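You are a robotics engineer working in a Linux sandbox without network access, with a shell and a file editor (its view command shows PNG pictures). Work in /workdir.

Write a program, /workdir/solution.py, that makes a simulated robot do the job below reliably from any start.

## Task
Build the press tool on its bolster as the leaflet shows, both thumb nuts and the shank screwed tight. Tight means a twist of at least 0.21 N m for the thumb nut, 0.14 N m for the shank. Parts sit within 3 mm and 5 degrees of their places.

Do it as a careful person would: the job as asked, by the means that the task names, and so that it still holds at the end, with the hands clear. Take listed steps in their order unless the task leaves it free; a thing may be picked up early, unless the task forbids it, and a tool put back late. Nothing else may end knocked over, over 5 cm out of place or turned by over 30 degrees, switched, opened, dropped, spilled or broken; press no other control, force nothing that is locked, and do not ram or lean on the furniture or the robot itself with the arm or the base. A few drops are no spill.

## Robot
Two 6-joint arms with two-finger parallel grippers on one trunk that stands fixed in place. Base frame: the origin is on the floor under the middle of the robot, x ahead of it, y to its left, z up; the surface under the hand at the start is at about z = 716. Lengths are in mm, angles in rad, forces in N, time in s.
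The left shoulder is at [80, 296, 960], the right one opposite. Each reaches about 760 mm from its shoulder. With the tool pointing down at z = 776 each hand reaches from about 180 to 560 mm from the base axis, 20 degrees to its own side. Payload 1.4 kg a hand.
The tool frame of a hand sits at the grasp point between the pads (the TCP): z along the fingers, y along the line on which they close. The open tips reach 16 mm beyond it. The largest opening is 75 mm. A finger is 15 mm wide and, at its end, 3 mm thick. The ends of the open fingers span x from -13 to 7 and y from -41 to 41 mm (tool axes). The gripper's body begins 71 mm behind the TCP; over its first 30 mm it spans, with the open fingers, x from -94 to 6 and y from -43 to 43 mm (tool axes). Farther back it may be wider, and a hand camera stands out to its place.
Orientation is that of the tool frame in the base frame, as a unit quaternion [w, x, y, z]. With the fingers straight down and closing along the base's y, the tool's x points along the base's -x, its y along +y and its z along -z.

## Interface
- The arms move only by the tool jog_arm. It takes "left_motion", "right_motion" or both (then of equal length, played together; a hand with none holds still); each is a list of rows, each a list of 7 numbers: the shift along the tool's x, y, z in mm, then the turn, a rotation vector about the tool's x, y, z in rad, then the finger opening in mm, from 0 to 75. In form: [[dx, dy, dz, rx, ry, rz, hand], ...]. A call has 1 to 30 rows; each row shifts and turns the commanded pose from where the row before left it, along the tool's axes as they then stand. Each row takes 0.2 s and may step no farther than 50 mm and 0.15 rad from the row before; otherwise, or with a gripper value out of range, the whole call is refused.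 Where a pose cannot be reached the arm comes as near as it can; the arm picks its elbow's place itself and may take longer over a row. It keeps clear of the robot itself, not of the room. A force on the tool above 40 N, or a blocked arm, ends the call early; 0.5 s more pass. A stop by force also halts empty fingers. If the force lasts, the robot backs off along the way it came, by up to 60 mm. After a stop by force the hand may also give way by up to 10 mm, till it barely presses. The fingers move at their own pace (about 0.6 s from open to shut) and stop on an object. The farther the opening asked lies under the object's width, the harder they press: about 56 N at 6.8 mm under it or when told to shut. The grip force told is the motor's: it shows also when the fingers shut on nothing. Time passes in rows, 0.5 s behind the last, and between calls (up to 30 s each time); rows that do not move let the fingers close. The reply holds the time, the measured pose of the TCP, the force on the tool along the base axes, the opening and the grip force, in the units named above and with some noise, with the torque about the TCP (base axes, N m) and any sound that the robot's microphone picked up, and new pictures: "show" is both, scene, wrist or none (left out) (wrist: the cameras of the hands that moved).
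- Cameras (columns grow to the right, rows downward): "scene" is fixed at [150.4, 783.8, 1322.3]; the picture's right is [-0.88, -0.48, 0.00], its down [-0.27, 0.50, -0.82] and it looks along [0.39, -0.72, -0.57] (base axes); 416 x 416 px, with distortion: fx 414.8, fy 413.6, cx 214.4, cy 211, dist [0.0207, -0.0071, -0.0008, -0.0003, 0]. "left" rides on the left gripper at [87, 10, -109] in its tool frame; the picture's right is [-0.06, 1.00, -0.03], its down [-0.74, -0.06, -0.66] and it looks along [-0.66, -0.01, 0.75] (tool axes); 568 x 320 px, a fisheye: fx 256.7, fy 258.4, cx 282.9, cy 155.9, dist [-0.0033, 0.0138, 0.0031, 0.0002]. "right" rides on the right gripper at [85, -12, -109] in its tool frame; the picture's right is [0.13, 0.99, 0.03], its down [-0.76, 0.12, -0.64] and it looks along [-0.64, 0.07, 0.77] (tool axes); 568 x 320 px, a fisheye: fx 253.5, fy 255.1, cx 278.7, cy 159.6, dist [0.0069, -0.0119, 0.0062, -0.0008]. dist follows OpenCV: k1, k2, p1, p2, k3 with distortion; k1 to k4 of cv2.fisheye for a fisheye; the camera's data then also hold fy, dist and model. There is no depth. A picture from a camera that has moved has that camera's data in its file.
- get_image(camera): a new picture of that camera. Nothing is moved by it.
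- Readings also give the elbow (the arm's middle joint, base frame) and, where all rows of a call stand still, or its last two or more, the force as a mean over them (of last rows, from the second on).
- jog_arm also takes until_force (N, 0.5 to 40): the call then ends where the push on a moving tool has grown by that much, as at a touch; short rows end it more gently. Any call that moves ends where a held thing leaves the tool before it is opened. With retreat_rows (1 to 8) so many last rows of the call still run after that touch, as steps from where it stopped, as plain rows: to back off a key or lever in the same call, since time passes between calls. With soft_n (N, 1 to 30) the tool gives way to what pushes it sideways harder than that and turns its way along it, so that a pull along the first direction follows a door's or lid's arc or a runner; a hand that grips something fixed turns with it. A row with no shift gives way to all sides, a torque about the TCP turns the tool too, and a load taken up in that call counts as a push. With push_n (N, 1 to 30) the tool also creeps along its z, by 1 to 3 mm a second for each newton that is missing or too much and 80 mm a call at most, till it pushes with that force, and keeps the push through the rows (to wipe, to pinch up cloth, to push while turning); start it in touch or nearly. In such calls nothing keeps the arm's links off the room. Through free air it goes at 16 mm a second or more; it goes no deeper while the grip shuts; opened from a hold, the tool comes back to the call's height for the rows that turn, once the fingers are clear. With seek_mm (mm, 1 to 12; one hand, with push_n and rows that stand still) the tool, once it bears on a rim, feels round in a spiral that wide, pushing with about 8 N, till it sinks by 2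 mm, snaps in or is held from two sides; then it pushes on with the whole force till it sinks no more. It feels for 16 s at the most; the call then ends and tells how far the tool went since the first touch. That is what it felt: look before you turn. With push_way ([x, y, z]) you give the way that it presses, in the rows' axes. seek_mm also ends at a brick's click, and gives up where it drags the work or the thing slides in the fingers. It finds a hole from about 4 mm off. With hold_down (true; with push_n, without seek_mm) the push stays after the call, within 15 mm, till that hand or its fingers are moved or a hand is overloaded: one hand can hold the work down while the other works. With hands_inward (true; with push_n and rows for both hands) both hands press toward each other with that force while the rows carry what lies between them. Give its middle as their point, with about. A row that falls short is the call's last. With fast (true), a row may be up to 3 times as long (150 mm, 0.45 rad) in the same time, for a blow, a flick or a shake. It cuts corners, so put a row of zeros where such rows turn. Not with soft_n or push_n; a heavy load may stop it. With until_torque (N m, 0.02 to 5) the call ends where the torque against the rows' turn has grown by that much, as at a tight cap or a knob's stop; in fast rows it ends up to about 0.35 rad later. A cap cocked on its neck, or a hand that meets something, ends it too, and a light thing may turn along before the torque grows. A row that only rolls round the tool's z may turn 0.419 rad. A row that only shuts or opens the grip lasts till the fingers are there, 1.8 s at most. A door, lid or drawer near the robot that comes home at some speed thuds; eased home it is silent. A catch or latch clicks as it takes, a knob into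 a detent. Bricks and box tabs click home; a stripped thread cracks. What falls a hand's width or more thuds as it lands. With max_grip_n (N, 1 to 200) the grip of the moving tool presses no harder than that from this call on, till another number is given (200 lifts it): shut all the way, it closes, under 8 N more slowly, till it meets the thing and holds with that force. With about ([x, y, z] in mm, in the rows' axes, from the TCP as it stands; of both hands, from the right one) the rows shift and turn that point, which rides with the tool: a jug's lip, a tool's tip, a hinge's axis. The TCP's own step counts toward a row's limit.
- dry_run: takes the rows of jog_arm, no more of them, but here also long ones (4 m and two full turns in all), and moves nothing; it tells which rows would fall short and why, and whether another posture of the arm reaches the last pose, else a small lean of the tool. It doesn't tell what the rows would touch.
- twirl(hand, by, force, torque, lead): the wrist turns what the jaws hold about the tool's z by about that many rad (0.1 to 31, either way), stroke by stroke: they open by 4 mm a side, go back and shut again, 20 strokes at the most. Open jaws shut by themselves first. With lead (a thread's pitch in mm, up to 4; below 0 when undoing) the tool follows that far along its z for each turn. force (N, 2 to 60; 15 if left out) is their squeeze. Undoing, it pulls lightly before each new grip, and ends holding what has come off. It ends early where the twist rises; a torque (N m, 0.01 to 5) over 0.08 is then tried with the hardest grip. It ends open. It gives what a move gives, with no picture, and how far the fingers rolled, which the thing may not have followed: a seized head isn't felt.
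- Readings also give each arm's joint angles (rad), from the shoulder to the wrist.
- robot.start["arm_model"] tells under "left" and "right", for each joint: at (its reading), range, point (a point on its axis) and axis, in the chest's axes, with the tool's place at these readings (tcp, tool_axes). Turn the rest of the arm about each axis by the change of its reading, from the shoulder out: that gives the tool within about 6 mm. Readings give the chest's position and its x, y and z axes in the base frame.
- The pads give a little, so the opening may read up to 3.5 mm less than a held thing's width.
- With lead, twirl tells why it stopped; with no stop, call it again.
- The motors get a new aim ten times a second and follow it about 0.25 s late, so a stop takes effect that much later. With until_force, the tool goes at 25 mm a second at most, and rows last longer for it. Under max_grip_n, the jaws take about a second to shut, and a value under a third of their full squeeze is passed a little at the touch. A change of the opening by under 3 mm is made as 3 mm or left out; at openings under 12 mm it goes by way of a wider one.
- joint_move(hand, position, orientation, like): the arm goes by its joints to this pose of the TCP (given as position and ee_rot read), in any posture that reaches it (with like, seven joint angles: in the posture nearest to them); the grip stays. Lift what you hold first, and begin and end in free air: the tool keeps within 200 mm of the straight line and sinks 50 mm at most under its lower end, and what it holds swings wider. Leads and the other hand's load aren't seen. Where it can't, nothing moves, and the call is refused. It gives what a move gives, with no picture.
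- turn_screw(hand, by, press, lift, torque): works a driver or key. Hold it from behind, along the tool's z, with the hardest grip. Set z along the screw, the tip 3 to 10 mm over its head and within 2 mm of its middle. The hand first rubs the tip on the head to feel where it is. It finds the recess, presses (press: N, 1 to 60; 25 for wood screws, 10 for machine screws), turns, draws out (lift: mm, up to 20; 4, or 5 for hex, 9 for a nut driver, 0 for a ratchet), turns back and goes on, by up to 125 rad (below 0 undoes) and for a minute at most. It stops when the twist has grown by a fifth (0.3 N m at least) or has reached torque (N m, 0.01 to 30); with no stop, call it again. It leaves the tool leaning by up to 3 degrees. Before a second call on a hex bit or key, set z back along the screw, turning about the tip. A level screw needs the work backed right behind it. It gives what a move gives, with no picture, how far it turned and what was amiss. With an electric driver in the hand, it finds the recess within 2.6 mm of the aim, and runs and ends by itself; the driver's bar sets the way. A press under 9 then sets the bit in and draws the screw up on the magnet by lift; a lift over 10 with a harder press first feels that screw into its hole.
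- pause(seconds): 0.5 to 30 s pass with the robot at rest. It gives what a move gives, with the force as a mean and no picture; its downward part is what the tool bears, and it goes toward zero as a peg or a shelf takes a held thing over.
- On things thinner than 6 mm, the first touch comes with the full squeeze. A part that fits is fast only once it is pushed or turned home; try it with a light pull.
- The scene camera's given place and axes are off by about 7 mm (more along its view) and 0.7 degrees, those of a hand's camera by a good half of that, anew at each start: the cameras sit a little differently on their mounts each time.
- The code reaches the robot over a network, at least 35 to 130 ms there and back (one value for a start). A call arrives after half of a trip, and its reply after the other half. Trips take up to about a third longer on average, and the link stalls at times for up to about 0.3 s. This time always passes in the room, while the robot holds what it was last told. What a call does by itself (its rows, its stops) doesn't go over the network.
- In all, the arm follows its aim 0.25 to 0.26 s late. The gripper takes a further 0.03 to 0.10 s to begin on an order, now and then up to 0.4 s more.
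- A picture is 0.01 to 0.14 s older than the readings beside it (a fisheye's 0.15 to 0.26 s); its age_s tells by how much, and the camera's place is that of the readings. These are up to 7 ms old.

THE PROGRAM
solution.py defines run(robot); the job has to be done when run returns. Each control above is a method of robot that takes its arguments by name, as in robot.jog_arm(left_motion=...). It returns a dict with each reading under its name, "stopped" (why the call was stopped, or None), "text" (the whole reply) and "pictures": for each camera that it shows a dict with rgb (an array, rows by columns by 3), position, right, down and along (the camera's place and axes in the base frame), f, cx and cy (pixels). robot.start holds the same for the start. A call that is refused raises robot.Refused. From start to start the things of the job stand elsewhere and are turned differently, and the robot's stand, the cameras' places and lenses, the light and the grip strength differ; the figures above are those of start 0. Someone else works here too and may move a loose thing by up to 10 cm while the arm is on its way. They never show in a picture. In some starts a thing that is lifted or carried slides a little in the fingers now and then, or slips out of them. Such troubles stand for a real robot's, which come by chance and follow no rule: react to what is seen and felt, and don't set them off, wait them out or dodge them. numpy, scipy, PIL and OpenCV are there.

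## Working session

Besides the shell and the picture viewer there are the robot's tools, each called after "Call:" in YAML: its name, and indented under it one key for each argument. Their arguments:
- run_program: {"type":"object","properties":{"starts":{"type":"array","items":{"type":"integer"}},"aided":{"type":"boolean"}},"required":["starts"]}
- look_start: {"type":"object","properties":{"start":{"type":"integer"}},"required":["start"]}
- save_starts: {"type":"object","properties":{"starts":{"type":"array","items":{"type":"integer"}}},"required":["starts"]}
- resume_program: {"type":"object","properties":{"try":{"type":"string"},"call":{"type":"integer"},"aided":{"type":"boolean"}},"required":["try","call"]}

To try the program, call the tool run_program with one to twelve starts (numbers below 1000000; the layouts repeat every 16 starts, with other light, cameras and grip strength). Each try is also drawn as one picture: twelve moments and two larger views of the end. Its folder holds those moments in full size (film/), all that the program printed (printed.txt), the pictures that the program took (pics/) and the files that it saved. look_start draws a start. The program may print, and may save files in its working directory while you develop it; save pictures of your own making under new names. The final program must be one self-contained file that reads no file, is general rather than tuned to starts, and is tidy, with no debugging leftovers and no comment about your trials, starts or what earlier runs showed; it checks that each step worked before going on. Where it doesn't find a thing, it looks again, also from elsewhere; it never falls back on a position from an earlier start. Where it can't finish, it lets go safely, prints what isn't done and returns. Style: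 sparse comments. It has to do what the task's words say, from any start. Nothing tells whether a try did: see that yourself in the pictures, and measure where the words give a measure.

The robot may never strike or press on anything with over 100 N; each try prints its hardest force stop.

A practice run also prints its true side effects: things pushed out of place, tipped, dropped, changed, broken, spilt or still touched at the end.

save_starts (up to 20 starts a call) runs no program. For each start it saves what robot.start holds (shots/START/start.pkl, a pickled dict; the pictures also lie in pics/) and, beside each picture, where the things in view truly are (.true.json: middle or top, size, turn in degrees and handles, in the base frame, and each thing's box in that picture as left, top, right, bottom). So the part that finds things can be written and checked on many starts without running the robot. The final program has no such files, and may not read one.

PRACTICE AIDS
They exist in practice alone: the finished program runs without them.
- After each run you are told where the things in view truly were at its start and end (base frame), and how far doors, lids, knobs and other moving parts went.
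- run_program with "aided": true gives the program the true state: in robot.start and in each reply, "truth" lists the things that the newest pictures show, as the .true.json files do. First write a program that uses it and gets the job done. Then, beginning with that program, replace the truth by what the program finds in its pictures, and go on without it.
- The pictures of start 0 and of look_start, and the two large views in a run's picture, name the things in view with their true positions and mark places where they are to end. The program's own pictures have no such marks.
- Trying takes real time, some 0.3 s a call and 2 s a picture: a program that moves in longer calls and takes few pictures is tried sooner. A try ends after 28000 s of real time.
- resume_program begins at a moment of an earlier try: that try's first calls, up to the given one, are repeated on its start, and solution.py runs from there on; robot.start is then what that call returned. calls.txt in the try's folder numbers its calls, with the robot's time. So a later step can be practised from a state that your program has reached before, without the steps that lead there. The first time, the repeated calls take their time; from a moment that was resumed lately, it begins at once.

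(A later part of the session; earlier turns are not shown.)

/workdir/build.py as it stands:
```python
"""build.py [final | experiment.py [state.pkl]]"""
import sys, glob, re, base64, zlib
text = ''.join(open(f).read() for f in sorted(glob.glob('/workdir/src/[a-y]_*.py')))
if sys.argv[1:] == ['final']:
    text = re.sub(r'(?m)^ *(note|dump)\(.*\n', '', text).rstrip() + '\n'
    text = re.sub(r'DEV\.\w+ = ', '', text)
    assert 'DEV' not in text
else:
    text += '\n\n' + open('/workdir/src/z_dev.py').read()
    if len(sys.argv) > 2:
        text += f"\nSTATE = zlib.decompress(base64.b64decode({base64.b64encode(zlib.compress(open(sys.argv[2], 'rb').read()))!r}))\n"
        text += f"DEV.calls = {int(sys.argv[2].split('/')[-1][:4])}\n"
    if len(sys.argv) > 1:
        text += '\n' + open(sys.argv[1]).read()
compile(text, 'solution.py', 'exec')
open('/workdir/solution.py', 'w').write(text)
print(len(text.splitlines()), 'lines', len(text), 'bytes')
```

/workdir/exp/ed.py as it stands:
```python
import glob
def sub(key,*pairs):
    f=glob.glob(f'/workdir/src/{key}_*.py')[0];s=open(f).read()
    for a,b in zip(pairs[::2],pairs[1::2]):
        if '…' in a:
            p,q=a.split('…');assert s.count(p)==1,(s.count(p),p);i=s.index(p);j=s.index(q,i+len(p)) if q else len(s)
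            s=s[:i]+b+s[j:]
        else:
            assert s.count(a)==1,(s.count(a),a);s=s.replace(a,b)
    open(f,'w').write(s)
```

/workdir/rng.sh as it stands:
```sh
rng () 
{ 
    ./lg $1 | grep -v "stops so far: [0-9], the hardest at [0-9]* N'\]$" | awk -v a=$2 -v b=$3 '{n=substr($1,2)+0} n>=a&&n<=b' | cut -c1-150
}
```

```bash
cd /workdir/exp && python - <<'EOF'
from ed import sub
sub('h', 'shift[2] / 2 - 10 and', 'shift[2] - 12 and')
EOF
export OMP_NUM_THREADS=1; python t52.py 255 | cut -c1-200; cd ..; python build.py; python exp/st.py 040; ./sm 040 274 | cut -c1-330
```

```text
15 51 s len 163 lined 10 lookdiee2.8 lookspar2.5 thih:b-5a2 thihx2 lookheae2.5 lookthut3.2 shakx2
2589 lines 133013 bytes
dowel  P 11111111111111111111 F 22123212222212222212 h -1.0 2.5 e [ 6.43 11.54 11.83] 16.9 sh [0.11 0.2  0.22]
die pl P 1411111111 F 0000000001 h 0.0 0.5 e [143.25 150.68 155.89] 176.44 sh [0.12 0.75 0.81]
spacer P 11141111111111111111 F 00000000000000000000 h -0.5 0.0 e [37.24 37.25 39.  ] 42.9 sh [0.   0.49 0.5 ]
stripp P 1311111111 F 1010011101 h -0.5 0.0 e [158.52 225.83 228.21] 252.04 sh [0.68 0.77 0.79]
pillar P 111111111111111111111 F 111001110000121011000 h -1.0 4.5 e [16.35 17.1  18.24] 23.62 sh [0.31 0.34 0.36]
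spring P 11111111111111111111 F 10011101111001111110 h 0.0 1.5 e [47.99 49.27 49.65] 53.61 sh [0.2  0.22 0.25]
bush   P 11111111111111111111 F 00111110101000100000 h -1.0 0.0 e [68.47 79.03 79.36] 87.9 sh [0.31 0.39 0.44]
punch  P 8273626295 F 0000101000 h -0.5 0.5 e [283.49 287.33 294.71] 301.34 sh [0.51 0.54 0.58]
thin p P 11111111112111111111 F 11111011112110111011 h 0.0 1.0 e [25.05 35.49 35.95] 43.44 sh [0.48 0.5  0.56]
thick  P 111111111 F 111111111 h 0.0 1.0 e [43.12 43.83 48.4 ] 55.69 sh [0.63 0.64 0.64]
head p P 353453222 F 000110101 h -0.5 0.0 e [158.04 186.49 190.24] 197.32 sh [0.17 0.61 0.63]
thumb  P 111111111111111111 F 111100000000001100 h -1.5 1.0 e [39.59 48.7  51.09] 57.06 sh [0.56 0.58 0.62]
shank  P 111111111 F 000010011 h -0.5 1.5 e [21.71 34.4  40.87] 45.56 sh [0.57 0.57 0.61]
arrival [ 3.2  6.8 11.6 13.6] [(14, '287', '393'), (14, '277', '91'), (14, '282', '442'), (16, '287', '134'), (17, '274', '1657'), (19, '282', '143')]
== 274 1 !! jog_arm None 'heard: thud'
90 dowel g-0.9 95 !! coarse 0.28 0.50 -3 -1 0 P(-0.3 0.2 -2.1) L6:8.9 L6:6.2 L6:3.6 L6:3.1 122 !! coarse 0.32 0.42 -2 -2 0 S0.7(4.65 0.28 -0.2) m1/0 e15.77
137 dowel g-0.9 138 !! coarse 0.18 0.36 -2 1 0 P(0 -0.3 -2.3) L6:11.3 L6:10.9 165 !! coarse 0.35 0.51 0 -2 0 L6:10.3 L12:2.2 L12:1.6 171 !! coarse 0.36 0.46 1 -2 0 176 !! coarse 0.11 0.26 -2 6 0 176 !! again 0.4 -2.8 3.3 -1.6 -1.1 0.3 S0.0(0.58 0.29 0.2) m1/0 e17.05
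192 die g-0.2 193 !! again 0 0 0 0 0 0 199 !! coarse 0.38 0.49 -2 3 0 211 !! coarse 0.40 0.51 -1 -1 0 P(1.1 -1.1 2.0) P(0.2 -0.6 1.9) P(0 -0.4 1.0) P(-1.2 1.2 -10.8) S0.0(44.28 0.62 -0.1) m0/0 e183.94 291 !! coarse 0.19 0.33 -5 -4 0
301 spacer g-1.6 P(-2.3 -0.2 -5.3) 325 !! coarse 0.31 0.41 -2 -2 0 S0.0(1.51 0.42 -0.6) m0/0 e43.06
343 pillar g-0.7 L4:0.8
369 pillar g-0.7 L4:1.2 392 !! coarse 0.49 0.59 0 -1 0 429 !! coarse 0.38 0.57 1 -1 0 579 !! again 0.4 -2.2 12.1 -1.2 1.3 -2.4 581 !! again 3.5 1.1 3.4 0.8 -0.2 -1
639 shank g28.7 654 TROUBLE the spacer is not where it was  848 !! coarse 0.18 0.35 -1 -3 0
870 spacer g-1.6 871 !! coarse 0.14 0.27 -4 -3 0 P(0.7 -0.6 1.0) P(1 -0.3 0.8) P(0.4 -0.3 0.3) P(-1.5 1.2 -9.0) S0.0(11.00 0.38 -0.8) m0/1 e53.24
956 stripper g-0.6 L4:0.7 978 !! again -1.2 -1.3 0 -1.4 -6.6 0.1
989 stripper g-0.8 994 !! coarse 0.26 0.40 -1 5 0 P(0.6 -0.7 0.9) P(0.9 -0.5 0.8) P(-1.6 1 -10.2) S0.0(41.97 0.55 -1.2) m-1/0 e158.52 1068 TROUBLE the pillar is not where it was 
1104 pillar g-0.9 1118 !! coarse 0.14 0.26 -9 1 0 1118 !! again 2 -2.4 4.5 -3.1 -1.8 -0.1 P(-0.5 -0.5 -8.8) L6:-0.2 S0.0(15.50 0.45 -0.3) m1/0 e22.94
1156 pillar g-0.9 1170 !! again 0.2 -0.2 -5.4 1 0.3 0 P(-0.3 0.5 -9.9) S0.0(18.31 0.37 -0.2) m-1/0 e22.16
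1217 pillar g-0.7 P(-0.5 -0.3 -2.9) S0.0(8.27 0.36 0.1) m0/0 e18.24 1298 !! coarse 0.33 0.45 1 -1 0
1316 spring g-0.6 L4:1.7 L4:1.7 1335 TROUBLE the spring is not where it was 
1369 spring g-0.9 P(-0.7 -3.3 -6.9) S0.0(48.31 0.17 1.2) m1/-1 e55.79
1418 spring g-0.6 P(-3 3.6 -11.7) L6:1 S1.0(35.30 0.52 0.6) m0/0 e58.49
1479 bush g-1.2 P(-2.2 -0.9 -11.0) L6:1.1 S1.1(45.23 0.37 0.5) m0/0 e79.36
1525 bush g-1.2 P(-1.3 1.2 -7.8) L6:0.6 S0.6(48.91 0.38 0.7) m1/0 e85.29
1573 punch g-0.2 L4:0.5 L4:0.4
1600 punch g-0.2 1602 !! jog_arm stopped in row 7 (left hand): the held thing left the tool; the commanded pose is now the measured one 'stopped in row 7 (left hand): the held thing left the tool; the commanded pose is now the measured one' 1602 TROUBLE the left arm was stopped: stopped in row 7 (left hand): the held thing left 
1644 punch g-0.2 1653 !! coarse -0.01 0.33 -9 13 0 1653 !! again 14.5 -19.8 -1.5 0.9 0.4 -0.2 1655 !! coarse 0.04 0.46 8 -9 0 1655 !! again 1.1 -1.9 -0.9 0.3 2.4 -0.8 1662 !! held up 50.5 4.6 10.8 15 22.5 3.2 8.3 9.5 1672 !! coarse 0.39 0.49 -1 -1 0 P(-1.9 1.3 -13.5) P(-0.7 0.9 -6.0) S0.0(134.69 0.63 -0.8) m-1/0 e295.09
1737 thin g-1.2 P(-0.2 -0.5 -6.8) L6:1.1 S1.1(13.88 0.53 0.1) m0/0 e42.98
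1788 thin g-1.2
1815 thin g-1.2 P(-0.1 -0.6 -12.4) L6:0.3 S0.3(34.04 0.64 -0.1) m0/0 e48.95
1861 thick g-1.3
1883 thick g-1.3 1888 !! coarse 0.10 0.44 1 3 0 1892 !! coarse 0.09 0.38 0 4 0 1896 !! coarse 0.35 0.47 0 2 0 1917 !! coarse 0.28 0.39 -2 2 0 P(-0.5 0.5 -9.2) L6:2 S0.0(16.19 0.50 0) m0/0 e43.83
1938 head g-0.2 L4:1.1
1963 head g-0.2 1968 !! coarse 0.06 0.36 1 3 0 1972 !! coarse 0.22 0.43 -1 -1 0 L4:22.8 P(6.6 -6 5.6) 2004 !! coarse 0.31 0.42 -1 2 0 P(-1.1 0.2 -12.7) 2024 !! coarse 0.09 0.33 0 -3 0 P(0.6 -0.3 -5.4) 2028 !! jog_arm None "left hand out of reach, approached as far as the arm can: row 1 (row 1: the arm can't take that pose from t
2097 nut g-0.9 P(0.2 0.3 -3.0) L6:1.4 2135 !! coarse 0.31 0.54 -2 -2 0 S1.4(26.14 0.45 0) m0/0 e60.21 S8.4(4.57 0.49 -0.4) m0/0 e33.26 S7.0(6.12 0.46 0) m0/0 e26.84 S5.2(5.97 0.45 0) m0/0 e25.13 S2.4(6.39 0.51 0.1) m0/0 e28.91 S0.7(9.58 0.53 0.1) m0/0 e32.12
2325 nut g-0.9 P(0.6 0 -2.9) L6:2 S1.5(20.95 0.50 0.5) m0/0 e60.87 S8.4(6.69 0.53 0.3) m0/0 e39.82 S6.8(6.38 0.38 0.3) m0/0 e18.92 S4.3(9.89 0.43 0.4) m0/0 e23.26 S1.6(9.61 0.41 0.1) m0/0 e22.62 S-0.0(5.60 0.44 0) m0/0 e26.23 S0.4(7.72 0.55 0.1) m0/0 e40.37 2556 TIGHT nut 20 26 32 33 31 33 37 38 25.50 56.00 S0.1(10.51 0.60 0) m0
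2641 shank g-0.7 2646 !! coarse 0.30 0.47 -3 2 0 2646 !! again 3.6 -4.3 0.8 1.9 1.9 5.7 2648 !! coarse 0.30 0.47 -3 2 0 2652 !! coarse 0.40 0.50 -2 0 0 P(-0.3 0.1 -4.2) S0.0(-2.26 0.21 -0.1) m0/0 e21.71 S5.4(4.83 0.44 -0.2) m0/0 e28.53 S3.5(-3.81 0.38 -0.1) m0/0 e26.07 S1.3(-1.53 0.40 -0.2) m0/0 e23.72 S-0.1(-8.16 0.39 -0.3) m0/
```

```bash
cd /workdir && grep -h TIGHT runs/040_*/log.txt | awk '{print}' | sed 's/.*TIGHT //' | cut -c1-90 | head -24; python build.py
```

```text
thumb nut  [ 7.  2.  6.  2.  2.  4.  9.  7. 11. 10.  9. 13.] 24.30 55.80
thumb nut  [15. 18. 11. 15. 15. 23. 25. 27. 31. 39. 36.] 24.30 56.90
thumb nut  [28. 30. 29. 32. 39. 44.] 24.30 55.50
thumb nut  [29. 36. 36. 38.] 24.30 55.90
shank  [25. 26. 40.] 22.00 55.70
thumb nut  [20. 26. 32. 33. 31. 33. 37. 38.] 25.50 56.00
thumb nut  [29. 44. 71.] 25.60 55.60
thumb nut  [29. 40. 37.] 25.60 55.60
shank  [56.] 23.40 55.60
thumb nut  [20. 36. 35. 40.] 25.20 60.40
thumb nut  [45. 36.] 25.20 60.10
thumb nut  [34. 36. 38.] 25.60 59.90
shank  [37. 42.] 22.80 59.70
thumb nut  [2. 4. 1. 4. 4. 6. 1. 5. 0. 0. 1. 0.] 25.70 59.50
thumb nut  [ 3.  5.  2.  5.  3.  4.  0.  0. -2.  0. -2.  1.] 25.70 59.80
thumb nut  [ 3.  6.  5.  5. -1.  4.  2. -1.  1. -1.  4.  2.] 25.70 59.40
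thumb nut  [ 6.  8. 13. 20. 23. 25. 33. 37. 47.] 25.40 60.00
thumb nut  [ 7.  4.  8. 10.  7. 12. 10.  2. 11.  9. 12.  8.] 25.70 60.00
thumb nut  [10. 13. 13. 12. 12. 14.  9. 10. 16. 18. 19. 20.] 25.70 59.80
thumb nut  [26. 29. 26. 32. 30. 37. 38.] 25.70 59.80
thumb nut  [34. 70.] 25.90 59.80
shank  [52.] 23.30 59.60
thumb nut  [23. 31. 46.] 26.40 60.60
thumb nut  [ 9. 14. 10.  9. 15. 15. 16. 21. 28. 26. 31. 35.] 26.60 60.40
2589 lines 133013 bytes
```

Call:
run_program:
  starts: [289,290,291,295,297,299,300,302,303,319]

```text
start 289: the program ran to its end; ended at 2204 s after 1519 calls; force stops 0; side effects: none; picture: runs/042_start289/film.png
truly, at the start (base frame, mm): guide pillar middle [437.0, 401.0, 777.0], turned -110.0 degrees; long dowel middle [452.0, 301.0, 756.0], turned -36.0 degrees; brass spacer middle [346.0, 457.0, 729.0], turned 178.0 degrees; pillar spring middle [460.0, 102.0, 745.0], turned -177.0 degrees; bronze guide bush middle [178.0, 532.0, 736.0], turned -171.0 degrees; guide pillar middle [445.0, 351.0, 777.0], turned 96.0 degrees; long dowel middle [459.0, 251.0, 756.0], turned 140.0 degrees; brass spacer middle [251.0, 40.0, 729.0], turned -151.0 degrees; pillar spring middle [536.0, 470.0, 745.0], turned -113.0 degrees; bronze guide bush middle [263.0, 267.0, 736.0], turned 142.0 degrees; die plate middle [608.0, -226.0, 731.0], turned 29.0 degrees; stripper plate middle [295.0, -287.0, 729.0], turned 137.0 degrees; punch plate middle [421.0, -216.0, 747.0], turned -76.0 degrees; thin punch middle [539.0, 50.0, 747.0], turned 48.0 degrees; thick punch middle [500.0, 213.0, 747.0], turned -43.0 degrees; thin punch middle [512.0, 19.0, 747.0], turned -95.0 degrees
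truly, at the end (base frame, mm): guide pillar middle [371.0, 94.0, 777.0], turned -167.0 degrees; pillar spring middle [434.0, -22.0, 767.0], turned 153.0 degrees; bronze guide bush middle [372.0, 94.0, 800.0], turned 99.0 degrees; guide pillar middle [433.0, -22.0, 777.0], turned 164.0 degrees; pillar spring middle [370.0, 94.0, 767.0], turned 172.0 degrees; bronze guide bush middle [433.0, -23.0, 800.0], turned -131.0 degrees; die plate middle [402.0, 36.0, 752.0], turned 119.0 degrees; stripper plate middle [402.0, 36.0, 774.0], turned 119.0 degrees; punch plate middle [402.0, 36.0, 817.0], turned -63.0 degrees; head plate middle [402.0, 35.0, 823.0], turned 117.0 degrees; thumb nut middle [386.0, 69.0, 836.0], turned -125.0 degrees; thumb nut middle [419.0, 3.0, 837.0], turned 16.0 degrees; shank middle [402.0, 35.0, 846.0], turned -14.0 degrees; pin stand middle [421.0, 322.0, 736.0], turned -82.0 degrees
Trying again: the stripper plate is not where it was.
The press tool is built and screwed tight.

start 290: the program ran to its end; ended at 4540 s after 3163 calls; force stops 0; side effects: none; picture: runs/042_start290/film.png
truly, at the start (base frame, mm): guide pillar middle [607.0, 237.0, 779.0], turned -81.0 degrees; long dowel middle [624.0, 138.0, 759.0], turned -122.0 degrees; brass spacer middle [656.0, 32.0, 732.0], turned 73.0 degrees; pillar spring middle [785.0, 249.0, 748.0], turned -27.0 degrees; bronze guide bush middle [389.0, 130.0, 738.0], turned -163.0 degrees; guide pillar middle [615.0, 188.0, 779.0], turned 110.0 degrees; long dowel middle [633.0, 88.0, 759.0], turned 67.0 degrees; brass spacer middle [726.0, 150.0, 732.0], turned -97.0 degrees; pillar spring middle [515.0, 275.0, 748.0], turned 73.0 degrees; bronze guide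 bush middle [427.0, 295.0, 738.0], turned -71.0 degrees; die plate middle [384.0, 29.0, 733.0], turned -88.0 degrees; stripper plate middle [388.0, -497.0, 732.0], turned 174.0 degrees; punch plate middle [560.0, -398.0, 750.0], turned 135.0 degrees; thin punch middle [534.0, 346.0, 750.0], turned 41.0 degrees; thick punch middle [569.0, -268.0, 750.0], turned 59.0 degrees; thin punch middle [455.0, 78.0, 750.0], turned -87.0 degrees
truly, at the end (base frame, mm): guide pillar middle [614.0, -162.0, 779.0], turned -147.0 degrees; pillar spring middle [613.0, -162.0, 769.0], turned 122.0 degrees; guide pillar middle [545.0, -50.0, 779.0], turned -151.0 degrees; pillar spring middle [544.0, -50.0, 769.0], turned 24.0 degrees; bronze guide bush middle [545.0, -50.0, 802.0], turned -117.0 degrees; die plate middle [579.0, -106.0, 755.0], turned -58.0 degrees; stripper plate middle [579.0, -106.0, 776.0], turned 122.0 degrees; punch plate middle [579.0, -106.0, 820.0], turned 120.0 degrees; head plate middle [579.0, -106.0, 826.0], turned -60.0 degrees; thumb nut middle [560.0, -74.0, 839.0], turned 119.0 degrees; thumb nut middle [598.0, -138.0, 839.0], turned -78.0 degrees; shank middle [579.0, -106.0, 848.0], turned -25.0 degrees
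Trying again: the spacer does not go in.
Trying again: the spacer does not go in.
Trying again: the spacer does not go in.
Trying again: the spacer does not go in.
Trying again: the spacer does not go in.
Trying again: the bush is not where it was.
Trying again: the punch plate does not go in.
The press tool is built and screwed tight.

start 291: the program ran to its end; ended at 1947 s after 1292 calls; force stops 0; side effects: none; picture: runs/042_start291/film.png
truly, at the start (base frame, mm): guide pillar middle [536.0, 274.0, 778.0], turned -174.0 degrees; long dowel middle [524.0, 174.0, 757.0], turned 16.0 degrees; brass spacer middle [308.0, -96.0, 730.0], turned 166.0 degrees; pillar spring middle [383.0, 283.0, 747.0], turned 174.0 degrees; bronze guide bush middle [298.0, -10.0, 737.0], turned -71.0 degrees; guide pillar middle [530.0, 224.0, 778.0], turned -147.0 degrees; long dowel middle [518.0, 124.0, 757.0], turned 137.0 degrees; brass spacer middle [482.0, 405.0, 730.0], turned -101.0 degrees; pillar spring middle [534.0, 340.0, 747.0], turned -39.0 degrees; bronze guide bush middle [348.0, 77.0, 737.0], turned -23.0 degrees; die plate middle [336.0, -216.0, 732.0], turned 169.0 degrees; stripper plate middle [452.0, -166.0, 730.0], turned 6.0 degrees; punch plate middle [443.0, -381.0, 749.0], turned -168.0 degrees; thin punch middle [549.0, -5.0, 749.0], turned -165.0 degrees; thick punch middle [342.0, 407.0, 749.0], turned 112.0 degrees; thin punch middle [602.0, 76.0, 749.0], turned 38.0 degrees
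truly, at the end (base frame, mm): guide pillar middle [462.0, 49.0, 778.0], turned -18.0 degrees; brass spacer middle [465.0, -54.0, 765.0], turned -113.0 degrees; pillar spring middle [465.0, -82.0, 768.0], turned 130.0 degrees; bronze guide bush middle [463.0, -82.0, 801.0], turned 170.0 degrees; guide pillar middle [464.0, -82.0, 778.0], turned 39.0 degrees; pillar spring middle [462.0, 49.0, 768.0], turned 127.0 degrees; bronze guide bush middle [463.0, 49.0, 801.0], turned 72.0 degrees; die plate middle [463.0, -17.0, 753.0], turned -88.0 degrees; stripper plate middle [463.0, -17.0, 775.0], turned 92.0 degrees; punch plate middle [463.0, -17.0, 818.0], turned -90.0 degrees; head plate middle [463.0, -17.0, 824.0], turned -91.0 degrees; thumb nut middle [463.0, -53.0, 838.0], turned 147.0 degrees; thumb nut middle [463.0, 20.0, 837.0], turned -47.0 degrees; shank middle [463.0, -17.0, 846.0], turned -104.0 degrees
The press tool is built and screwed tight.

start 295: the program ran to its end; ended at 2157 s after 1443 calls; force stops 0; side effects: none; picture: runs/042_start295/film.png
truly, at the start (base frame, mm): guide pillar middle [501.0, 272.0, 778.0], turned 118.0 degrees; long dowel middle [532.0, 174.0, 758.0], turned 23.0 degrees; brass spacer middle [298.0, 199.0, 730.0], turned 60.0 degrees; pillar spring middle [518.0, 370.0, 747.0], turned 20.0 degrees; bronze guide bush middle [571.0, 270.0, 737.0], turned -85.0 degrees; guide pillar middle [516.0, 223.0, 778.0], turned 12.0 degrees; long dowel middle [547.0, 125.0, 758.0], turned -173.0 degrees; brass spacer middle [367.0, 202.0, 730.0], turned -78.0 degrees; pillar spring middle [311.0, 76.0, 747.0], turned 14.0 degrees; bronze guide bush middle [283.0, -73.0, 737.0], turned 103.0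 degrees; die plate middle [577.0, -410.0, 732.0], turned 155.0 degrees; stripper plate middle [366.0, -178.0, 730.0], turned -69.0 degrees; punch plate middle [548.0, -97.0, 749.0], turned 105.0 degrees; thin punch middle [299.0, 392.0, 749.0], turned 13.0 degrees; thick punch middle [321.0, -84.0, 749.0], turned 36.0 degrees; thin punch middle [505.0, 14.0, 749.0], turned 154.0 degrees
truly, at the end (base frame, mm): guide pillar middle [437.0, 14.0, 778.0], turned 48.0 degrees; pillar spring middle [437.0, 14.0, 768.0], turned -80.0 degrees; bronze guide bush middle [438.0, 14.0, 802.0], turned -126.0 degrees; guide pillar middle [444.0, -119.0, 778.0], turned -6.0 degrees; pillar spring middle [444.0, -119.0, 768.0], turned -58.0 degrees; bronze guide bush middle [443.0, -120.0, 802.0], turned 62.0 degrees; die plate middle [440.0, -53.0, 754.0], turned -86.0 degrees; stripper plate middle [441.0, -53.0, 775.0], turned 94.0 degrees; punch plate middle [441.0, -52.0, 820.0], turned -89.0 degrees; head plate middle [440.0, -53.0, 825.0], turned -88.0 degrees; thumb nut middle [440.0, -15.0, 839.0], turned 20.0 degrees; thumb nut middle [442.0, -90.0, 839.0], turned 8.0 degrees; shank middle [440.0, -53.0, 848.0], turned 104.0 degrees
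Trying again: the spring is not where it was.
Trying again: the right arm was stopped: stopped in row 8 (right hand): the held thing left the tool; the commanded pose is now the measured one.
The press tool is built and screwed tight.

start 297: the program ran to its end; ended at 2507 s after 1683 calls; force stops 0; side effects: none; picture: runs/042_start297/film.png
truly, at the start (base frame, mm): guide pillar middle [488.0, 359.0, 771.0], turned -70.0 degrees; long dowel middle [524.0, 264.0, 751.0], turned -87.0 degrees; brass spacer middle [651.0, 324.0, 724.0], turned 97.0 degrees; pillar spring middle [342.0, 354.0, 740.0], turned 147.0 degrees; bronze guide bush middle [359.0, 435.0, 731.0], turned -35.0 degrees; guide pillar middle [506.0, 312.0, 771.0], turned 85.0 degrees; long dowel middle [541.0, 217.0, 751.0], turned -65.0 degrees; brass spacer middle [335.0, -114.0, 724.0], turned -9.0 degrees; pillar spring middle [719.0, 256.0, 740.0], turned 58.0 degrees; bronze guide bush middle [313.0, 451.0, 731.0], turned 50.0 degrees; die plate middle [326.0, -9.0, 726.0], turned -67.0 degrees; stripper plate middle [360.0, -368.0, 724.0], turned 91.0 degrees; punch plate middle [555.0, -341.0, 742.0], turned -105.0 degrees; thin punch middle [352.0, 165.0, 742.0], turned -26.0 degrees; thick punch middle [604.0, 438.0, 742.0], turned 134.0 degrees; thin punch middle [543.0, 23.0, 742.0], turned 144.0 degrees
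truly, at the end (base frame, mm): guide pillar middle [464.0, 41.0, 771.0], turned -3.0 degrees; pillar spring middle [464.0, 41.0, 762.0], turned -159.0 degrees; guide pillar middle [453.0, -91.0, 771.0], turned -117.0 degrees; pillar spring middle [453.0, -91.0, 762.0], turned -6.0 degrees; bronze guide bush middle [465.0, 41.0, 795.0], turned 84.0 degrees; die plate middle [458.0, -25.0, 747.0], turned -93.0 degrees; stripper plate middle [458.0, -25.0, 768.0], turned -94.0 degrees; punch plate middle [458.0, -25.0, 812.0], turned 84.0 degrees; head plate middle [458.0, -25.0, 818.0], turned -97.0 degrees; thumb nut middle [462.0, 12.0, 831.0], turned -122.0 degrees; thumb nut middle [454.0, -61.0, 831.0], turned 51.0 degrees; shank middle [458.0, -25.0, 840.0], turned -161.0 degrees
Trying again: the punch plate does not go in.
Trying again: the shank is not where it was.
The press tool is built and screwed tight.

start 299: the program ran to its end; ended at 2027 s after 1353 calls; force stops 0; side effects: none; picture: runs/042_start299/film.png
truly, at the start (base frame, mm): guide pillar middle [468.0, 276.0, 772.0], turned -179.0 degrees; long dowel middle [502.0, 179.0, 751.0], turned -29.0 degrees; brass spacer middle [572.0, 205.0, 723.0], turned -156.0 degrees; pillar spring middle [538.0, 344.0, 740.0], turned 142.0 degrees; bronze guide bush middle [342.0, 378.0, 730.0], turned -170.0 degrees; guide pillar middle [485.0, 228.0, 772.0], turned -112.0 degrees; long dowel middle [519.0, 130.0, 751.0], turned -1.0 degrees; brass spacer middle [304.0, 307.0, 723.0], turned -141.0 degrees; pillar spring middle [242.0, -109.0, 740.0], turned -156.0 degrees; bronze guide bush middle [311.0, 115.0, 730.0], turned -158.0 degrees; die plate middle [313.0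, -450.0, 725.0], turned -146.0 degrees; stripper plate middle [362.0, -253.0, 723.0], turned -4.0 degrees; punch plate middle [552.0, -310.0, 742.0], turned 166.0 degrees; thin punch middle [359.0, 263.0, 742.0], turned 24.0 degrees; thick punch middle [353.0, 211.0, 742.0], turned -149.0 degrees; thin punch middle [277.0, 347.0, 742.0], turned -119.0 degrees
truly, at the end (base frame, mm): guide pillar middle [462.0, -28.0, 772.0], turned 54.0 degrees; pillar spring middle [462.0, -28.0, 762.0], turned -58.0 degrees; bronze guide bush middle [462.0, -29.0, 796.0], turned 18.0 degrees; guide pillar middle [382.0, -138.0, 772.0], turned 168.0 degrees; pillar spring middle [383.0, -138.0, 762.0], turned -171.0 degrees; bronze guide bush middle [382.0, -137.0, 796.0], turned 63.0 degrees; die plate middle [422.0, -83.0, 747.0], turned -124.0 degrees; stripper plate middle [422.0, -83.0, 769.0], turned 55.0 degrees; punch plate middle [422.0, -83.0, 814.0], turned -127.0 degrees; head plate middle [422.0, -83.0, 820.0], turned -128.0 degrees; thumb nut middle [445.0, -53.0, 833.0], turned 144.0 degrees; thumb nut middle [399.0, -113.0, 834.0], turned 177.0 degrees; shank middle [422.0, -83.0, 843.0], turned 65.0 degrees
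Trying again: the stripper plate is not where it was.
The press tool is built and screwed tight.

start 300: the program ran to its end; ended at 2660 s after 1826 calls; force stops 0; side effects: none; picture: runs/042_start300/film.png
truly, at the start (base frame, mm): guide pillar middle [576.0, 404.0, 778.0], turned -110.0 degrees; long dowel middle [557.0, 305.0, 758.0], turned -58.0 degrees; brass spacer middle [665.0, 455.0, 731.0], turned -174.0 degrees; pillar spring middle [476.0, 515.0, 747.0], turned 59.0 degrees; bronze guide bush middle [526.0, 184.0, 738.0], turned -83.0 degrees; guide pillar middle [567.0, 355.0, 778.0], turned -68.0 degrees; long dowel middle [547.0, 256.0, 758.0], turned 170.0 degrees; brass spacer middle [408.0, 285.0, 731.0], turned -89.0 degrees; pillar spring middle [407.0, 21.0, 747.0], turned 176.0 degrees; bronze guide bush middle [454.0, 325.0, 738.0], turned -150.0 degrees; die plate middle [427.0, -378.0, 733.0], turned 107.0 degrees; stripper plate middle [388.0, -134.0, 731.0], turned 38.0 degrees; punch plate middle [589.0, -190.0, 749.0], turned -133.0 degrees; thin punch middle [415.0, 134.0, 749.0], turned -87.0 degrees; thick punch middle [422.0, 470.0, 749.0], turned -72.0 degrees; thin punch middle [688.0, 333.0, 749.0], turned 101.0 degrees
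truly, at the end (base frame, mm): guide pillar middle [490.0, 81.0, 778.0], turned -150.0 degrees; pillar spring middle [490.0, 80.0, 768.0], turned 31.0 degrees; bronze guide bush middle [553.0, -35.0, 801.0], turned -94.0 degrees; guide pillar middle [554.0, -35.0, 778.0], turned -72.0 degrees; pillar spring middle [554.0, -34.0, 768.0], turned 177.0 degrees; bronze guide bush middle [491.0, 81.0, 801.0], turned -60.0 degrees; die plate middle [521.0, 23.0, 754.0], turned 120.0 degrees; stripper plate middle [522.0, 23.0, 775.0], turned 120.0 degrees; punch plate middle [521.0, 24.0, 819.0], turned -62.0 degrees; head plate middle [521.0, 24.0, 824.0], turned 118.0 degrees; thumb nut middle [504.0, 56.0, 838.0], turned -51.0 degrees; thumb nut middle [538.0, -9.0, 838.0], turned 110.0 degrees; shank middle [521.0, 24.0, 847.0], turned 159.0 degrees; pin stand middle [535.0, 335.0, 738.0], turned -101.0 degrees
Trying again: the left arm was stopped: stopped in row 6 (left hand): the held thing left the tool; the commanded pose is now the measured one.
The press tool is built and screwed tight.

start 302: the program ran to its end; ended at 2023 s after 1350 calls; force stops 0; side effects: none; picture: runs/042_start302/film.png
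truly, at the start (base frame, mm): guide pillar middle [493.0, 224.0, 771.0], turned -176.0 degrees; long dowel middle [475.0, 124.0, 750.0], turned -8.0 degrees; brass spacer middle [227.0, 262.0, 723.0], turned -73.0 degrees; pillar spring middle [309.0, -82.0, 740.0], turned -100.0 degrees; bronze guide bush middle [374.0, 166.0, 730.0], turned -71.0 degrees; guide pillar middle [484.0, 174.0, 771.0], turned -118.0 degrees; long dowel middle [466.0, 74.0, 750.0], turned 155.0 degrees; brass spacer middle [511.0, 362.0, 723.0], turned 22.0 degrees; pillar spring middle [566.0, 261.0, 740.0], turned 141.0 degrees; bronze guide bush middle [342.0, 266.0, 730.0], turned 168.0 degrees; die plate middle [577.0, -356.0, 725.0], turned 43.0 degrees; stripper plate middle [539.0, 4.0, 723.0], turned -47.0 degrees; punch plate middle [442.0, -320.0, 742.0], turned -109.0 degrees; thin punch middle [321.0, 97.0, 742.0], turned 48.0 degrees; thick punch middle [321.0, 16.0, 742.0], turned 118.0 degrees; thin punch middle [580.0, 135.0, 742.0], turned 2.0 degrees
truly, at the end (base frame, mm): guide pillar middle [404.0, -14.0, 771.0], turned -11.0 degrees; pillar spring middle [480.0, -123.0, 761.0], turned 160.0 degrees; bronze guide bush middle [479.0, -124.0, 794.0], turned -113.0 degrees; guide pillar middle [480.0, -123.0, 771.0], turned -68.0 degrees; long dowel middle [464.0, -99.0, 750.0], turned 126.0 degrees; pillar spring middle [404.0, -14.0, 761.0], turned 86.0 degrees; bronze guide bush middle [405.0, -14.0, 794.0], turned -148.0 degrees; die plate middle [442.0, -69.0, 746.0], turned -54.0 degrees; stripper plate middle [442.0, -69.0, 768.0], turned -54.0 degrees; punch plate middle [442.0, -69.0, 812.0], turned 123.0 degrees; head plate middle [443.0, -69.0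, 817.0], turned 124.0 degrees; thumb nut middle [463.0, -100.0, 831.0], turned 58.0 degrees; thumb nut middle [422.0, -38.0, 831.0], turned 67.0 degrees; shank middle [443.0, -69.0, 840.0], turned 47.0 degrees
The press tool is built and screwed tight.

start 303: the program ran to its end; ended at 2714 s after 1859 calls; force stops 0; side effects: none; picture: runs/042_start303/film.png
truly, at the start (base frame, mm): guide pillar middle [438.0, 413.0, 764.0], turned -127.0 degrees; long dowel middle [434.0, 314.0, 745.0], turned -81.0 degrees; brass spacer middle [546.0, 322.0, 718.0], turned -140.0 degrees; pillar spring middle [339.0, 595.0, 734.0], turned -68.0 degrees; bronze guide bush middle [205.0, 583.0, 725.0], turned -14.0 degrees; guide pillar middle [436.0, 363.0, 764.0], turned -42.0 degrees; long dowel middle [432.0, 264.0, 745.0], turned 31.0 degrees; brass spacer middle [273.0, -21.0, 718.0], turned -116.0 degrees; pillar spring middle [257.0, 388.0, 734.0], turned -72.0 degrees; bronze guide bush middle [200.0, 395.0, 725.0], turned -133.0 degrees; die plate middle [260.0, 77.0, 720.0], turned 129.0 degrees; stripper plate middle [361.0, -136.0, 718.0], turned -8.0 degrees; punch plate middle [501.0, -177.0, 736.0], turned 54.0 degrees; thin punch middle [249.0, 199.0, 736.0], turned -171.0 degrees; thick punch middle [185.0, 283.0, 736.0], turned -44.0 degrees; thin punch middle [468.0, 577.0, 736.0], turned 125.0 degrees
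truly, at the end (base frame, mm): guide pillar middle [412.0, 173.0, 765.0], turned -159.0 degrees; pillar spring middle [412.0, 173.0, 755.0], turned -150.0 degrees; bronze guide bush middle [413.0, 174.0, 787.0], turned 96.0 degrees; guide pillar middle [456.0, 51.0, 765.0], turned 20.0 degrees; bronze guide bush middle [455.0, 51.0, 787.0], turned -26.0 degrees; die plate middle [433.0, 112.0, 741.0], turned 111.0 degrees; stripper plate middle [434.0, 112.0, 762.0], turned -69.0 degrees; punch plate middle [434.0, 112.0, 805.0], turned 108.0 degrees; head plate middle [434.0, 112.0, 810.0], turned 107.0 degrees; thumb nut middle [445.0, 78.0, 824.0], turned -19.0 degrees; thumb nut middle [422.0, 147.0, 823.0], turned 53.0 degrees; shank middle [434.0, 112.0, 832.0], turned 164.0 degrees; pin stand middle [408.0, 340.0, 725.0], turned -92.0 degrees
Trying again: the left arm was stopped: stopped in row 5 (left hand): the held thing left the tool; the commanded pose is now the measured one.
Trying again: the left arm was stopped: out of reach.
Trying again: the thick punch is not where it was.
Trying again: the left arm was stopped: out of reach.
Trying again: the thick punch is not where it was.
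The press tool is built and screwed tight.

start 319: the program ran to its end; ended at 2432 s after 1692 calls; force stops 0; side effects: none; picture: runs/042_start319/film.png
truly, at the start (base frame, mm): guide pillar middle [439.0, 413.0, 764.0], turned -127.0 degrees; long dowel middle [434.0, 314.0, 745.0], turned -81.0 degrees; brass spacer middle [546.0, 321.0, 718.0], turned -140.0 degrees; pillar spring middle [339.0, 595.0, 734.0], turned -68.0 degrees; bronze guide bush middle [205.0, 583.0, 725.0], turned -14.0 degrees; guide pillar middle [436.0, 363.0, 764.0], turned -42.0 degrees; long dowel middle [432.0, 264.0, 745.0], turned 31.0 degrees; brass spacer middle [273.0, -22.0, 718.0], turned -116.0 degrees; pillar spring middle [257.0, 388.0, 734.0], turned -72.0 degrees; bronze guide bush middle [200.0, 394.0, 725.0], turned -133.0 degrees; die plate middle [260.0, 77.0, 720.0], turned 129.0 degrees; stripper plate middle [361.0, -137.0, 718.0], turned -8.0 degrees; punch plate middle [501.0, -177.0, 736.0], turned 54.0 degrees; thin punch middle [249.0, 199.0, 736.0], turned -171.0 degrees; thick punch middle [185.0, 283.0, 736.0], turned -44.0 degrees; thin punch middle [469.0, 577.0, 736.0], turned 125.0 degrees
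truly, at the end (base frame, mm): guide pillar middle [412.0, 173.0, 765.0], turned -161.0 degrees; pillar spring middle [412.0, 173.0, 755.0], turned -161.0 degrees; bronze guide bush middle [413.0, 174.0, 787.0], turned -96.0 degrees; guide pillar middle [456.0, 51.0, 765.0], turned 7.0 degrees; pillar spring middle [456.0, 51.0, 755.0], turned 157.0 degrees; bronze guide bush middle [455.0, 51.0, 787.0], turned -16.0 degrees; die plate middle [433.0, 112.0, 741.0], turned 111.0 degrees; stripper plate middle [434.0, 112.0, 762.0], turned -69.0 degrees; punch plate middle [434.0, 113.0, 805.0], turned 108.0 degrees; head plate middle [434.0, 113.0, 810.0], turned 108.0 degrees; thumb nut middle [445.0, 79.0, 824.0], turned -13.0 degrees; thumb nut middle [422.0, 147.0, 823.0], turned 51.0 degrees; shank middle [434.0, 113.0, 832.0], turned 165.0 degrees; pin stand middle [408.0, 340.0, 725.0], turned -92.0 degrees
Trying again: the spring is not where it was.
Trying again: the punch plate is not where it was.
The press tool is built and screwed tight.
```

```bash
cd /workdir; cp -r src src_042; python exp/st.py 042; ./sm 042 290 | grep -n "spacer" | cut -c1-900 | head -8; ./sm 042 303 | grep -B1 -A1 "thick" | cut -c1-900
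```

```text
dowel  P 21111111111111111111 F 12222222222222222222 h -2.0 2.0 e [15.41 16.23 17.26] 21.51 sh [0.12 0.12 0.38]
die pl P 1111111111 F 0000001111 h 0.0 0.0 e [155.45 164.58 164.72] 174.37 sh [0.54 0.66 0.67]
spacer P 11191111111111111111 F 00000000000000000000 h -0.5 0.0 e [35.68 36.92 37.52] 43.84 sh [0.   0.31 0.49]
stripp P 1111112111 F 1010011011 h -0.5 0.0 e [179.31 223.04 235.16] 248.81 sh [0.67 0.75 0.87]
pillar P 11111111211111111111 F 10100111001101311110 h -2.0 1.0 e [12.4  16.63 17.87] 27.52 sh [0.32 0.35 0.43]
spring P 11111111111111111111 F 11010111011100101000 h -0.5 1.5 e [38.81 43.94 48.55] 53.3 sh [0.29 0.44 0.5 ]
bush   P 11111111111111111111 F 00110000100010001110 h -1.0 0.0 e [78.77 83.58 85.89] 91.48 sh [0.37 0.4  0.45]
punch  P 5533922399 F 1000110001 h -0.5 0.0 e [263.55 281.36 283.42] 317.94 sh [0.47 0.59 0.6 ]
thin p P 11111111121121111111 F 11201110121101101010 h 0.0 0.5 e [37.38 38.68 39.71] 43.99 sh [0.   0.56 0.58]
thick  P 1311111111 F 1201101111 h 0.0 0.5 e [47.07 50.   52.81] 53.86 sh [0.51 0.71 0.72]
head p P 3432223236 F 1011111110 h -0.5 0.0 e [164.84 170.72 198.94] 202.34 sh [0.53 0.64 0.67]
thumb  P 11111112211111111311 F 11110001001010101111 h -1.0 1.5 e [49.31 53.31 56.45] 61.96 sh [0.51 0.57 0.58]
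shank  P 1111111111 F 0001011000 h -0.5 1.5 e [33.32 34.32 38.85] 49.33 sh [0.6  0.6  0.62]
arrival [ 3.2  7.  11.5 15.4] [(16, '290', '2369'), (16, '290', '1800'), (16, '319', '138'), (17, '319', '984'), (18, '289', '162'), (21, '303', '1168')]
5:246 spacer g-1.5
6:266 spacer g-1.4 P(-0.8 0 -8.8) S0.0(18.93 0.44 -1) m-1/0 e47.51
9:428 spacer g-1.5 429 !! coarse 0.14 0.27 -5 -4 0 429 !! again 6 7.3 1.1 0.3 -1.1 2.9 431 !! coarse 0.14 0.27 -5 -4 0 P(0.6 -0.5 1.9) P(0.3 -1.3 1.8) P(0.2 -0.4 1.6) P(-0.1 -0.1 1.2) P(0 -0.5 0.2) P(0.2 -0.4 1.1) P(1.2 -0.5 1.0) P(0.2 0.5 1.0) P(0 -0.2 0.9) P(0.2 -0.2 0.8) P(0 0.6 0.9) P(-0.4 0.1 0.7) P(0.1 0.3 0.8) 611 TROUBLE the spacer does not go in  P(0.4 -0.4 0.7) P(0.7 -0.4 0.7) P(-0.3 -0.2 0.6) P(0 0.5 0.7) P(-0.1 0.6 0.6) P(-0.3 0.1 0.3) P(0.3 -0.4 0.2) P(-0.1 0.5 0.3) P(-0.1 0.3 0.3) P(-1.1 0.2 0.2) P(0.3 1.2 0.2) P(-0.9 -0.8 0.2) P(-0.7 0.5 0.2) 769 TROUBLE the spacer does not go in  P(0.2 0 0.3) P(0.1 -0.7 0.3) P(0.5 -0.1 0.3) P(0.2 -0.4 0.3) P(-0.1 0.8 0.4) P(-0.3 0.6 0.3) P(0.1 0.9 0.3) P(-0.6 0.4 0.1) P(0.3 1.2 0.2) P(-0.5 -0.5 0.2) P(1.8 0.3 0.2) P(-0.7 1 0.2) P(-0.8 -0.8 0.2) 942 TROUBLE the spacer does not go in  P(0.3 -0.1 0.3) P(0 -0.1 0.2) P(0.3 -0.8 0.2) P(0.2 0.4 
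875 thin g-1.2 887 !! again 1.1 -0.2 -5 2.3 1.8 -2.1 P(-0.7 0 -3.5) L6:1.5 S0.0(25.35 0.62 -0.1) m0/0 e46.99
924 thin g-1.2 P(0.3 0.4 -5.8) S0.0(20.75 0.56 0.1) m0/0 e43.92 966 !! jog_arm None "left hand out of reach, approached as far as the arm can: row 20 (row 20: the arm would meet the robot's body; short by 4.0 mm and 0.0 rad)" 966 TROUBLE the left arm was stopped: out of reach  968 TROUBLE the thick is not where it was  1026 !! refused it found no way there; nothing moved 1027 !! jog_arm None "left hand out of reach, approached as far as the arm can: row 1 (row 1: the arm would meet the robot's body; short by 5.0 mm and 0.017 rad)" 1027 TROUBLE the left arm was stopped: out of reach  1029 TROUBLE the thick is not where it was 
1158 thick g-1.2 1168 !! coarse 0.10 0.32 4 1 0 P(0.9 -0.2 -4.7)
1195 thick g-1.4 P(0.2 0.4 -3.4) L6:1.4 S0.0(28.72 0.56 0.1) m0/0 e52.81
1242 head g-0.1 P(-0.3 -1.2 -12.7) 1286 !! held up -1.8 -3.1 11.7 11.6 11.3 2.7 1.7 2.2 1.9 2.7 P(0 -1.5 -6.5) P(-0.3 -0.8 -5.5) L6:0.5 S0.5(121.69 0.58 0.7) m0/0 e170.72
```

```bash
cd /workdir && . ./rng.sh; rng 042_start290 425 470 | grep -v "trim\|reach" | cut -c1-130 | head -90; ./sm 042 290 | grep -n "spacer" | sed -n 3p | tail -c 700; ls runs/042_start290 | sed -n 25,60p | tr '\n' ' '
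```

```text
[428 692] GRIP spacer -1.54 [0.6 0.7 0.2]
[429 692] look True [0 0 0 0 0 0]
[429 692] !! coarse 0.14 0.27 [-5 -4 0]
[429 692] align 1 [1.4 0.1 -0.4 -0.7 2.1 -5.9] 0.48
[429 692] !! again [6 7.3 1.1 0.3 -1.1 2.9]
[431 694] look True [0 0 0 0 0 0]
[431 694] !! coarse 0.14 0.27 [-5 -4 0]
[431 694] align 1 [0.2 0.3 -0.3 0.4 0.1 -2.6] 0.42
[431 694] track [0 0] 0 [0 0 0 0 0 0] 0.00
[431 694] way 5.25 [(array([672., 154., 0]), np.int64(0), 42, np.float64(0.0)), (array([554., -81., 35]), np.int64(0), 42, np.floa
[432 696] route 0.00 -40.81 10.02
[432 696] route 20.00 -20.81 11.70
[432 696] route 40.00 -0.81 12.41
[432 696] route 60.00 19.19 27.00
[435 701] look True [0 -0.7 0.8 -0.4 -0.9 -1]
[435 701] align 6 [0.2 0 -0.2 -0.9 2.4 0.2] 0.89
[435 701] lookout 8 1.87 1.00 [479.5 -192.6 120.4] [-197.4 -87.9 78.9]
[435 701] route 0.00 -109.88 25.41
[438 706] look True [1.4 0 -0.2 1.1 -1.1 0.3]
[438 706] align 6 [-0.1 0.2 -0.1 -1.6 -2.2 -0.4] 0.90
[439 706] look True [-0.4 -0.7 0.8 0.8 -2.9 -1.1]
[439 706] align 6 [-0.1 0.2 -0.2 0.1 0 0.1] 0.88
[440 706] look False [1.7 -0.2 0 2.6 3 0.4]
[440 706] align 3 [-0.1 0.1 -0.1 0.3 0.7 0] 0.94
[440 706] align 5 [-0.1 0 0 -0.1 0.4 -0.5] 0.84
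[440 706] align 5 [0.1 0.1 -0.1 -0.4 -0.5 -2] 0.88
[440 706] align 1 [0.1 -0.2 0 0.6 0.5 -0.1] 0.92
[440 706] align 1 [0 -0.1 0.1 0.2 -0.1 -0.4] 0.95
[440 706] slide 0.00 -1 -19.76
[440 706] track [-1 0] 0 [-0.1 -0.2 0 -0.1 15.5 0] 0.48
[440 706] SIGHT [-2.4 -1 39.9] [19.7 20.7 -3.6]
[443 710] look True [-0.3 -0.8 0.7 0 -3.7 -0.4]
[443 710] align 6 [0.2 0 -0.3 -0.8 -1.2 0.9] 0.91
[444 710] look True [1.1 0 0.7 4 1.2 1.4]
[444 710] align 6 [-0.6 0.6 0.7 1.3 -0.3 0.8] 0.90
[444 710] align 5 [0 0 0 0 0 -0.5] 0.89
[444 710] align 5 [0 0 0 0 -1 -1.5] 0.86
[444 710] align 1 [0.1 -0.3 0 0.1 0.4 -0.7] 0.93
[444 710] align 1 [0 -0.2 0.1 0.3 -0.2 -0.3] 0.95
[444 710] track [0 0] 0 [0.1 -0.1 -0.1 0 0.5 0] 0.55
[444 710] SIGHT [0.4 0.3 30.7] [6.5 4.9 0.7]
[447 714] look True [-0.2 -0.4 0.2 -0.3 -0.8 1.6]
[447 714] align 6 [0 -0.1 -0.1 -0.1 -0.4 0.8] 0.90
[448 714] look False [1.7 -0.2 0.2 2.8 2.4 0.5]
[448 714] align 3 [0 0.1 0.1 0.5 0.4 0] 0.95
[448 714] align 5 [0 0 0 0.7 -0.6 -0.5] 0.87
[448 714] align 5 [0.1 0.1 -0.1 -0.7 -0.6 -1.6] 0.89
[448 714] align 1 [0 -0.1 0.1 0 0.2 -0.4] 0.90
[448 714] align 1 [0 -0.1 0.1 0.2 0 -0.4] 0.95
[448 714] track [0 0] 0 [-0.2 -0.2 -0.1 -0.1 2.4 0] 0.50
[448 714] SIGHT [0.6 -0.5 27.1] [3.2 10.7 7.9]
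[448 714] PECK spacer 0 [0 0] [0.4 -0.8 2.5] [0.6 -0.5] 1.86
[457 726] look True [0.4 -0.2 0.7 0 -1.1 1.6]
[457 726] align 6 [0.6 -0.2 -0.4 -1.5 0.5 2.5] 0.88
[458 726] look True [1.3 -0.3 0.5 4 1.6 0.9]
[458 726] align 6 [-0.4 0.3 0.4 1 0.4 0] 0.91
[458 726] align 5 [0 0 0 0 0.1 -0.4] 0.84
[458 726] align 5 [0 0 0 -0.2 -1.1 -1.5] 0.88
[458 726] align 1 [0.1 -0.3 0.1 0 0.3 -0.2] 0.93
[458 726] align 1 [0 -0.1 0.1 0.1 -0.1 -0.2] 0.96
[458 726] track [0 0] 0 [-0.4 0.1 0 0.1 -6.3 0] 0.56
[458 726] SIGHT [2.4 -2.3 33.9] [-3.7 -9.1 -2.9]
[469 743] look True [-0.5 -0.3 0.2 0.1 0.4 0.6]
[469 743] align 6 [0.1 0 0 -0.6 0.3 0] 0.93
[470 743] look True [1.7 -0.4 0.1 2.8 3.4 0.6]
[470 743] align 6 [-0.1 -0.1 -0.2 0.2 1.7 -0.1] 0.91
[470 743] align 5 [0 0 0 0.3 -0.2 -0.5] 0.91
[470 743] align 5 [0.1 0 0 -0.3 -0.9 -1.6] 0.89
[470 743] align 1 [0 -0.1 0.1 -0.4 0.4 -0.6] 0.92
[470 743] align 1 [0 -0.1 0.1 0.3 0 -0.4] 0.95
[470 743] track [0 0] 0 [0.2 -0.2 0 0 2.9 0] 0.52
[470 743] SIGHT [0.3 -1.3 27] [6.2 2.8 -4.2]
[470 743] PECK spacer 1 [0 0.2] [1 -0.8 2.7] [0.3 -1.3] 1.75
-0.8 0.2) 942 TROUBLE the spacer does not go in  P(0.3 -0.1 0.3) P(0 -0.1 0.2) P(0.3 -0.8 0.2) P(0.2 0.4 0.1) P(-0.8 -0.5 -0.0) P(0.2 0.6 0.0) P(-0.2 0.9 0.1) P(-0.2 0.8 -0.2) P(-0.3 0.7 -0.3) P(-0.3 -0.9 -0.2) P(0.5 0.8 -0.2) P(-0.8 0.1 -0.1) P(0.6 1.4 -0.2) 1112 TROUBLE the spacer does not go in  P(0.2 -0.2 -0.2) P(0.2 -0.2 -0.2) P(-0.2 0.1 -0.3) P(-0.2 0.6 -0.3) P(-0.7 1.3 -0.2) P(-0.4 -0.5 -0.2) P(1 -0.5 -0.4) P(0.4 0.6 -0.5) L4:23.9 L4:23.8 1213 !! coarse 0.30 0.48 -2 -1 0 P(5.6 -2.6 -1.1) 1218 !! coarse 0.27 0.44 0 4 0 P(-0.9 -0.2 0.1) P(-0.4 0.3 0.7) P(1.5 0.3 0.6) P(0.9 -1.7 0.4) 1252 TROUBLE the spacer does not go in  P(1 -1.2 0.3) P(-2.1 2.3 -6.6) S0.0(-4.73 0.38 0.5) m0/-1 e37.52
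0225_sight.pkl 0232_seen.pkl 0232_state_fit_spacer.pkl 0241_confirm.pkl 0247_grip.pkl 0263_confirm.pkl 0267_grip.pkl 0276_sight.pkl 0279_sight.pkl 0289_sight.pkl 0295_seen.pkl 0295_state_fit_spacer.pkl 0302_confirm.pkl 0312_grip.pkl 0328_confirm.pkl 0336_grip.pkl 0355_confirm.pkl 0386_search.pkl 0417_search.pkl 0422_confirm.pkl 0431_grip.pkl 0440_sight.pkl 0444_sight.pkl 0448_sight.pkl 0458_sight.pkl 0470_sight.pkl 0478_sight.pkl 0488_sight.pkl 0495_sight.pkl 0502_sight.pkl 0510_sight.pkl 0519_sight.pkl 0531_sight.pkl 0536_sight.pkl 0542_sight.pkl 0550_sight.pkl 
```

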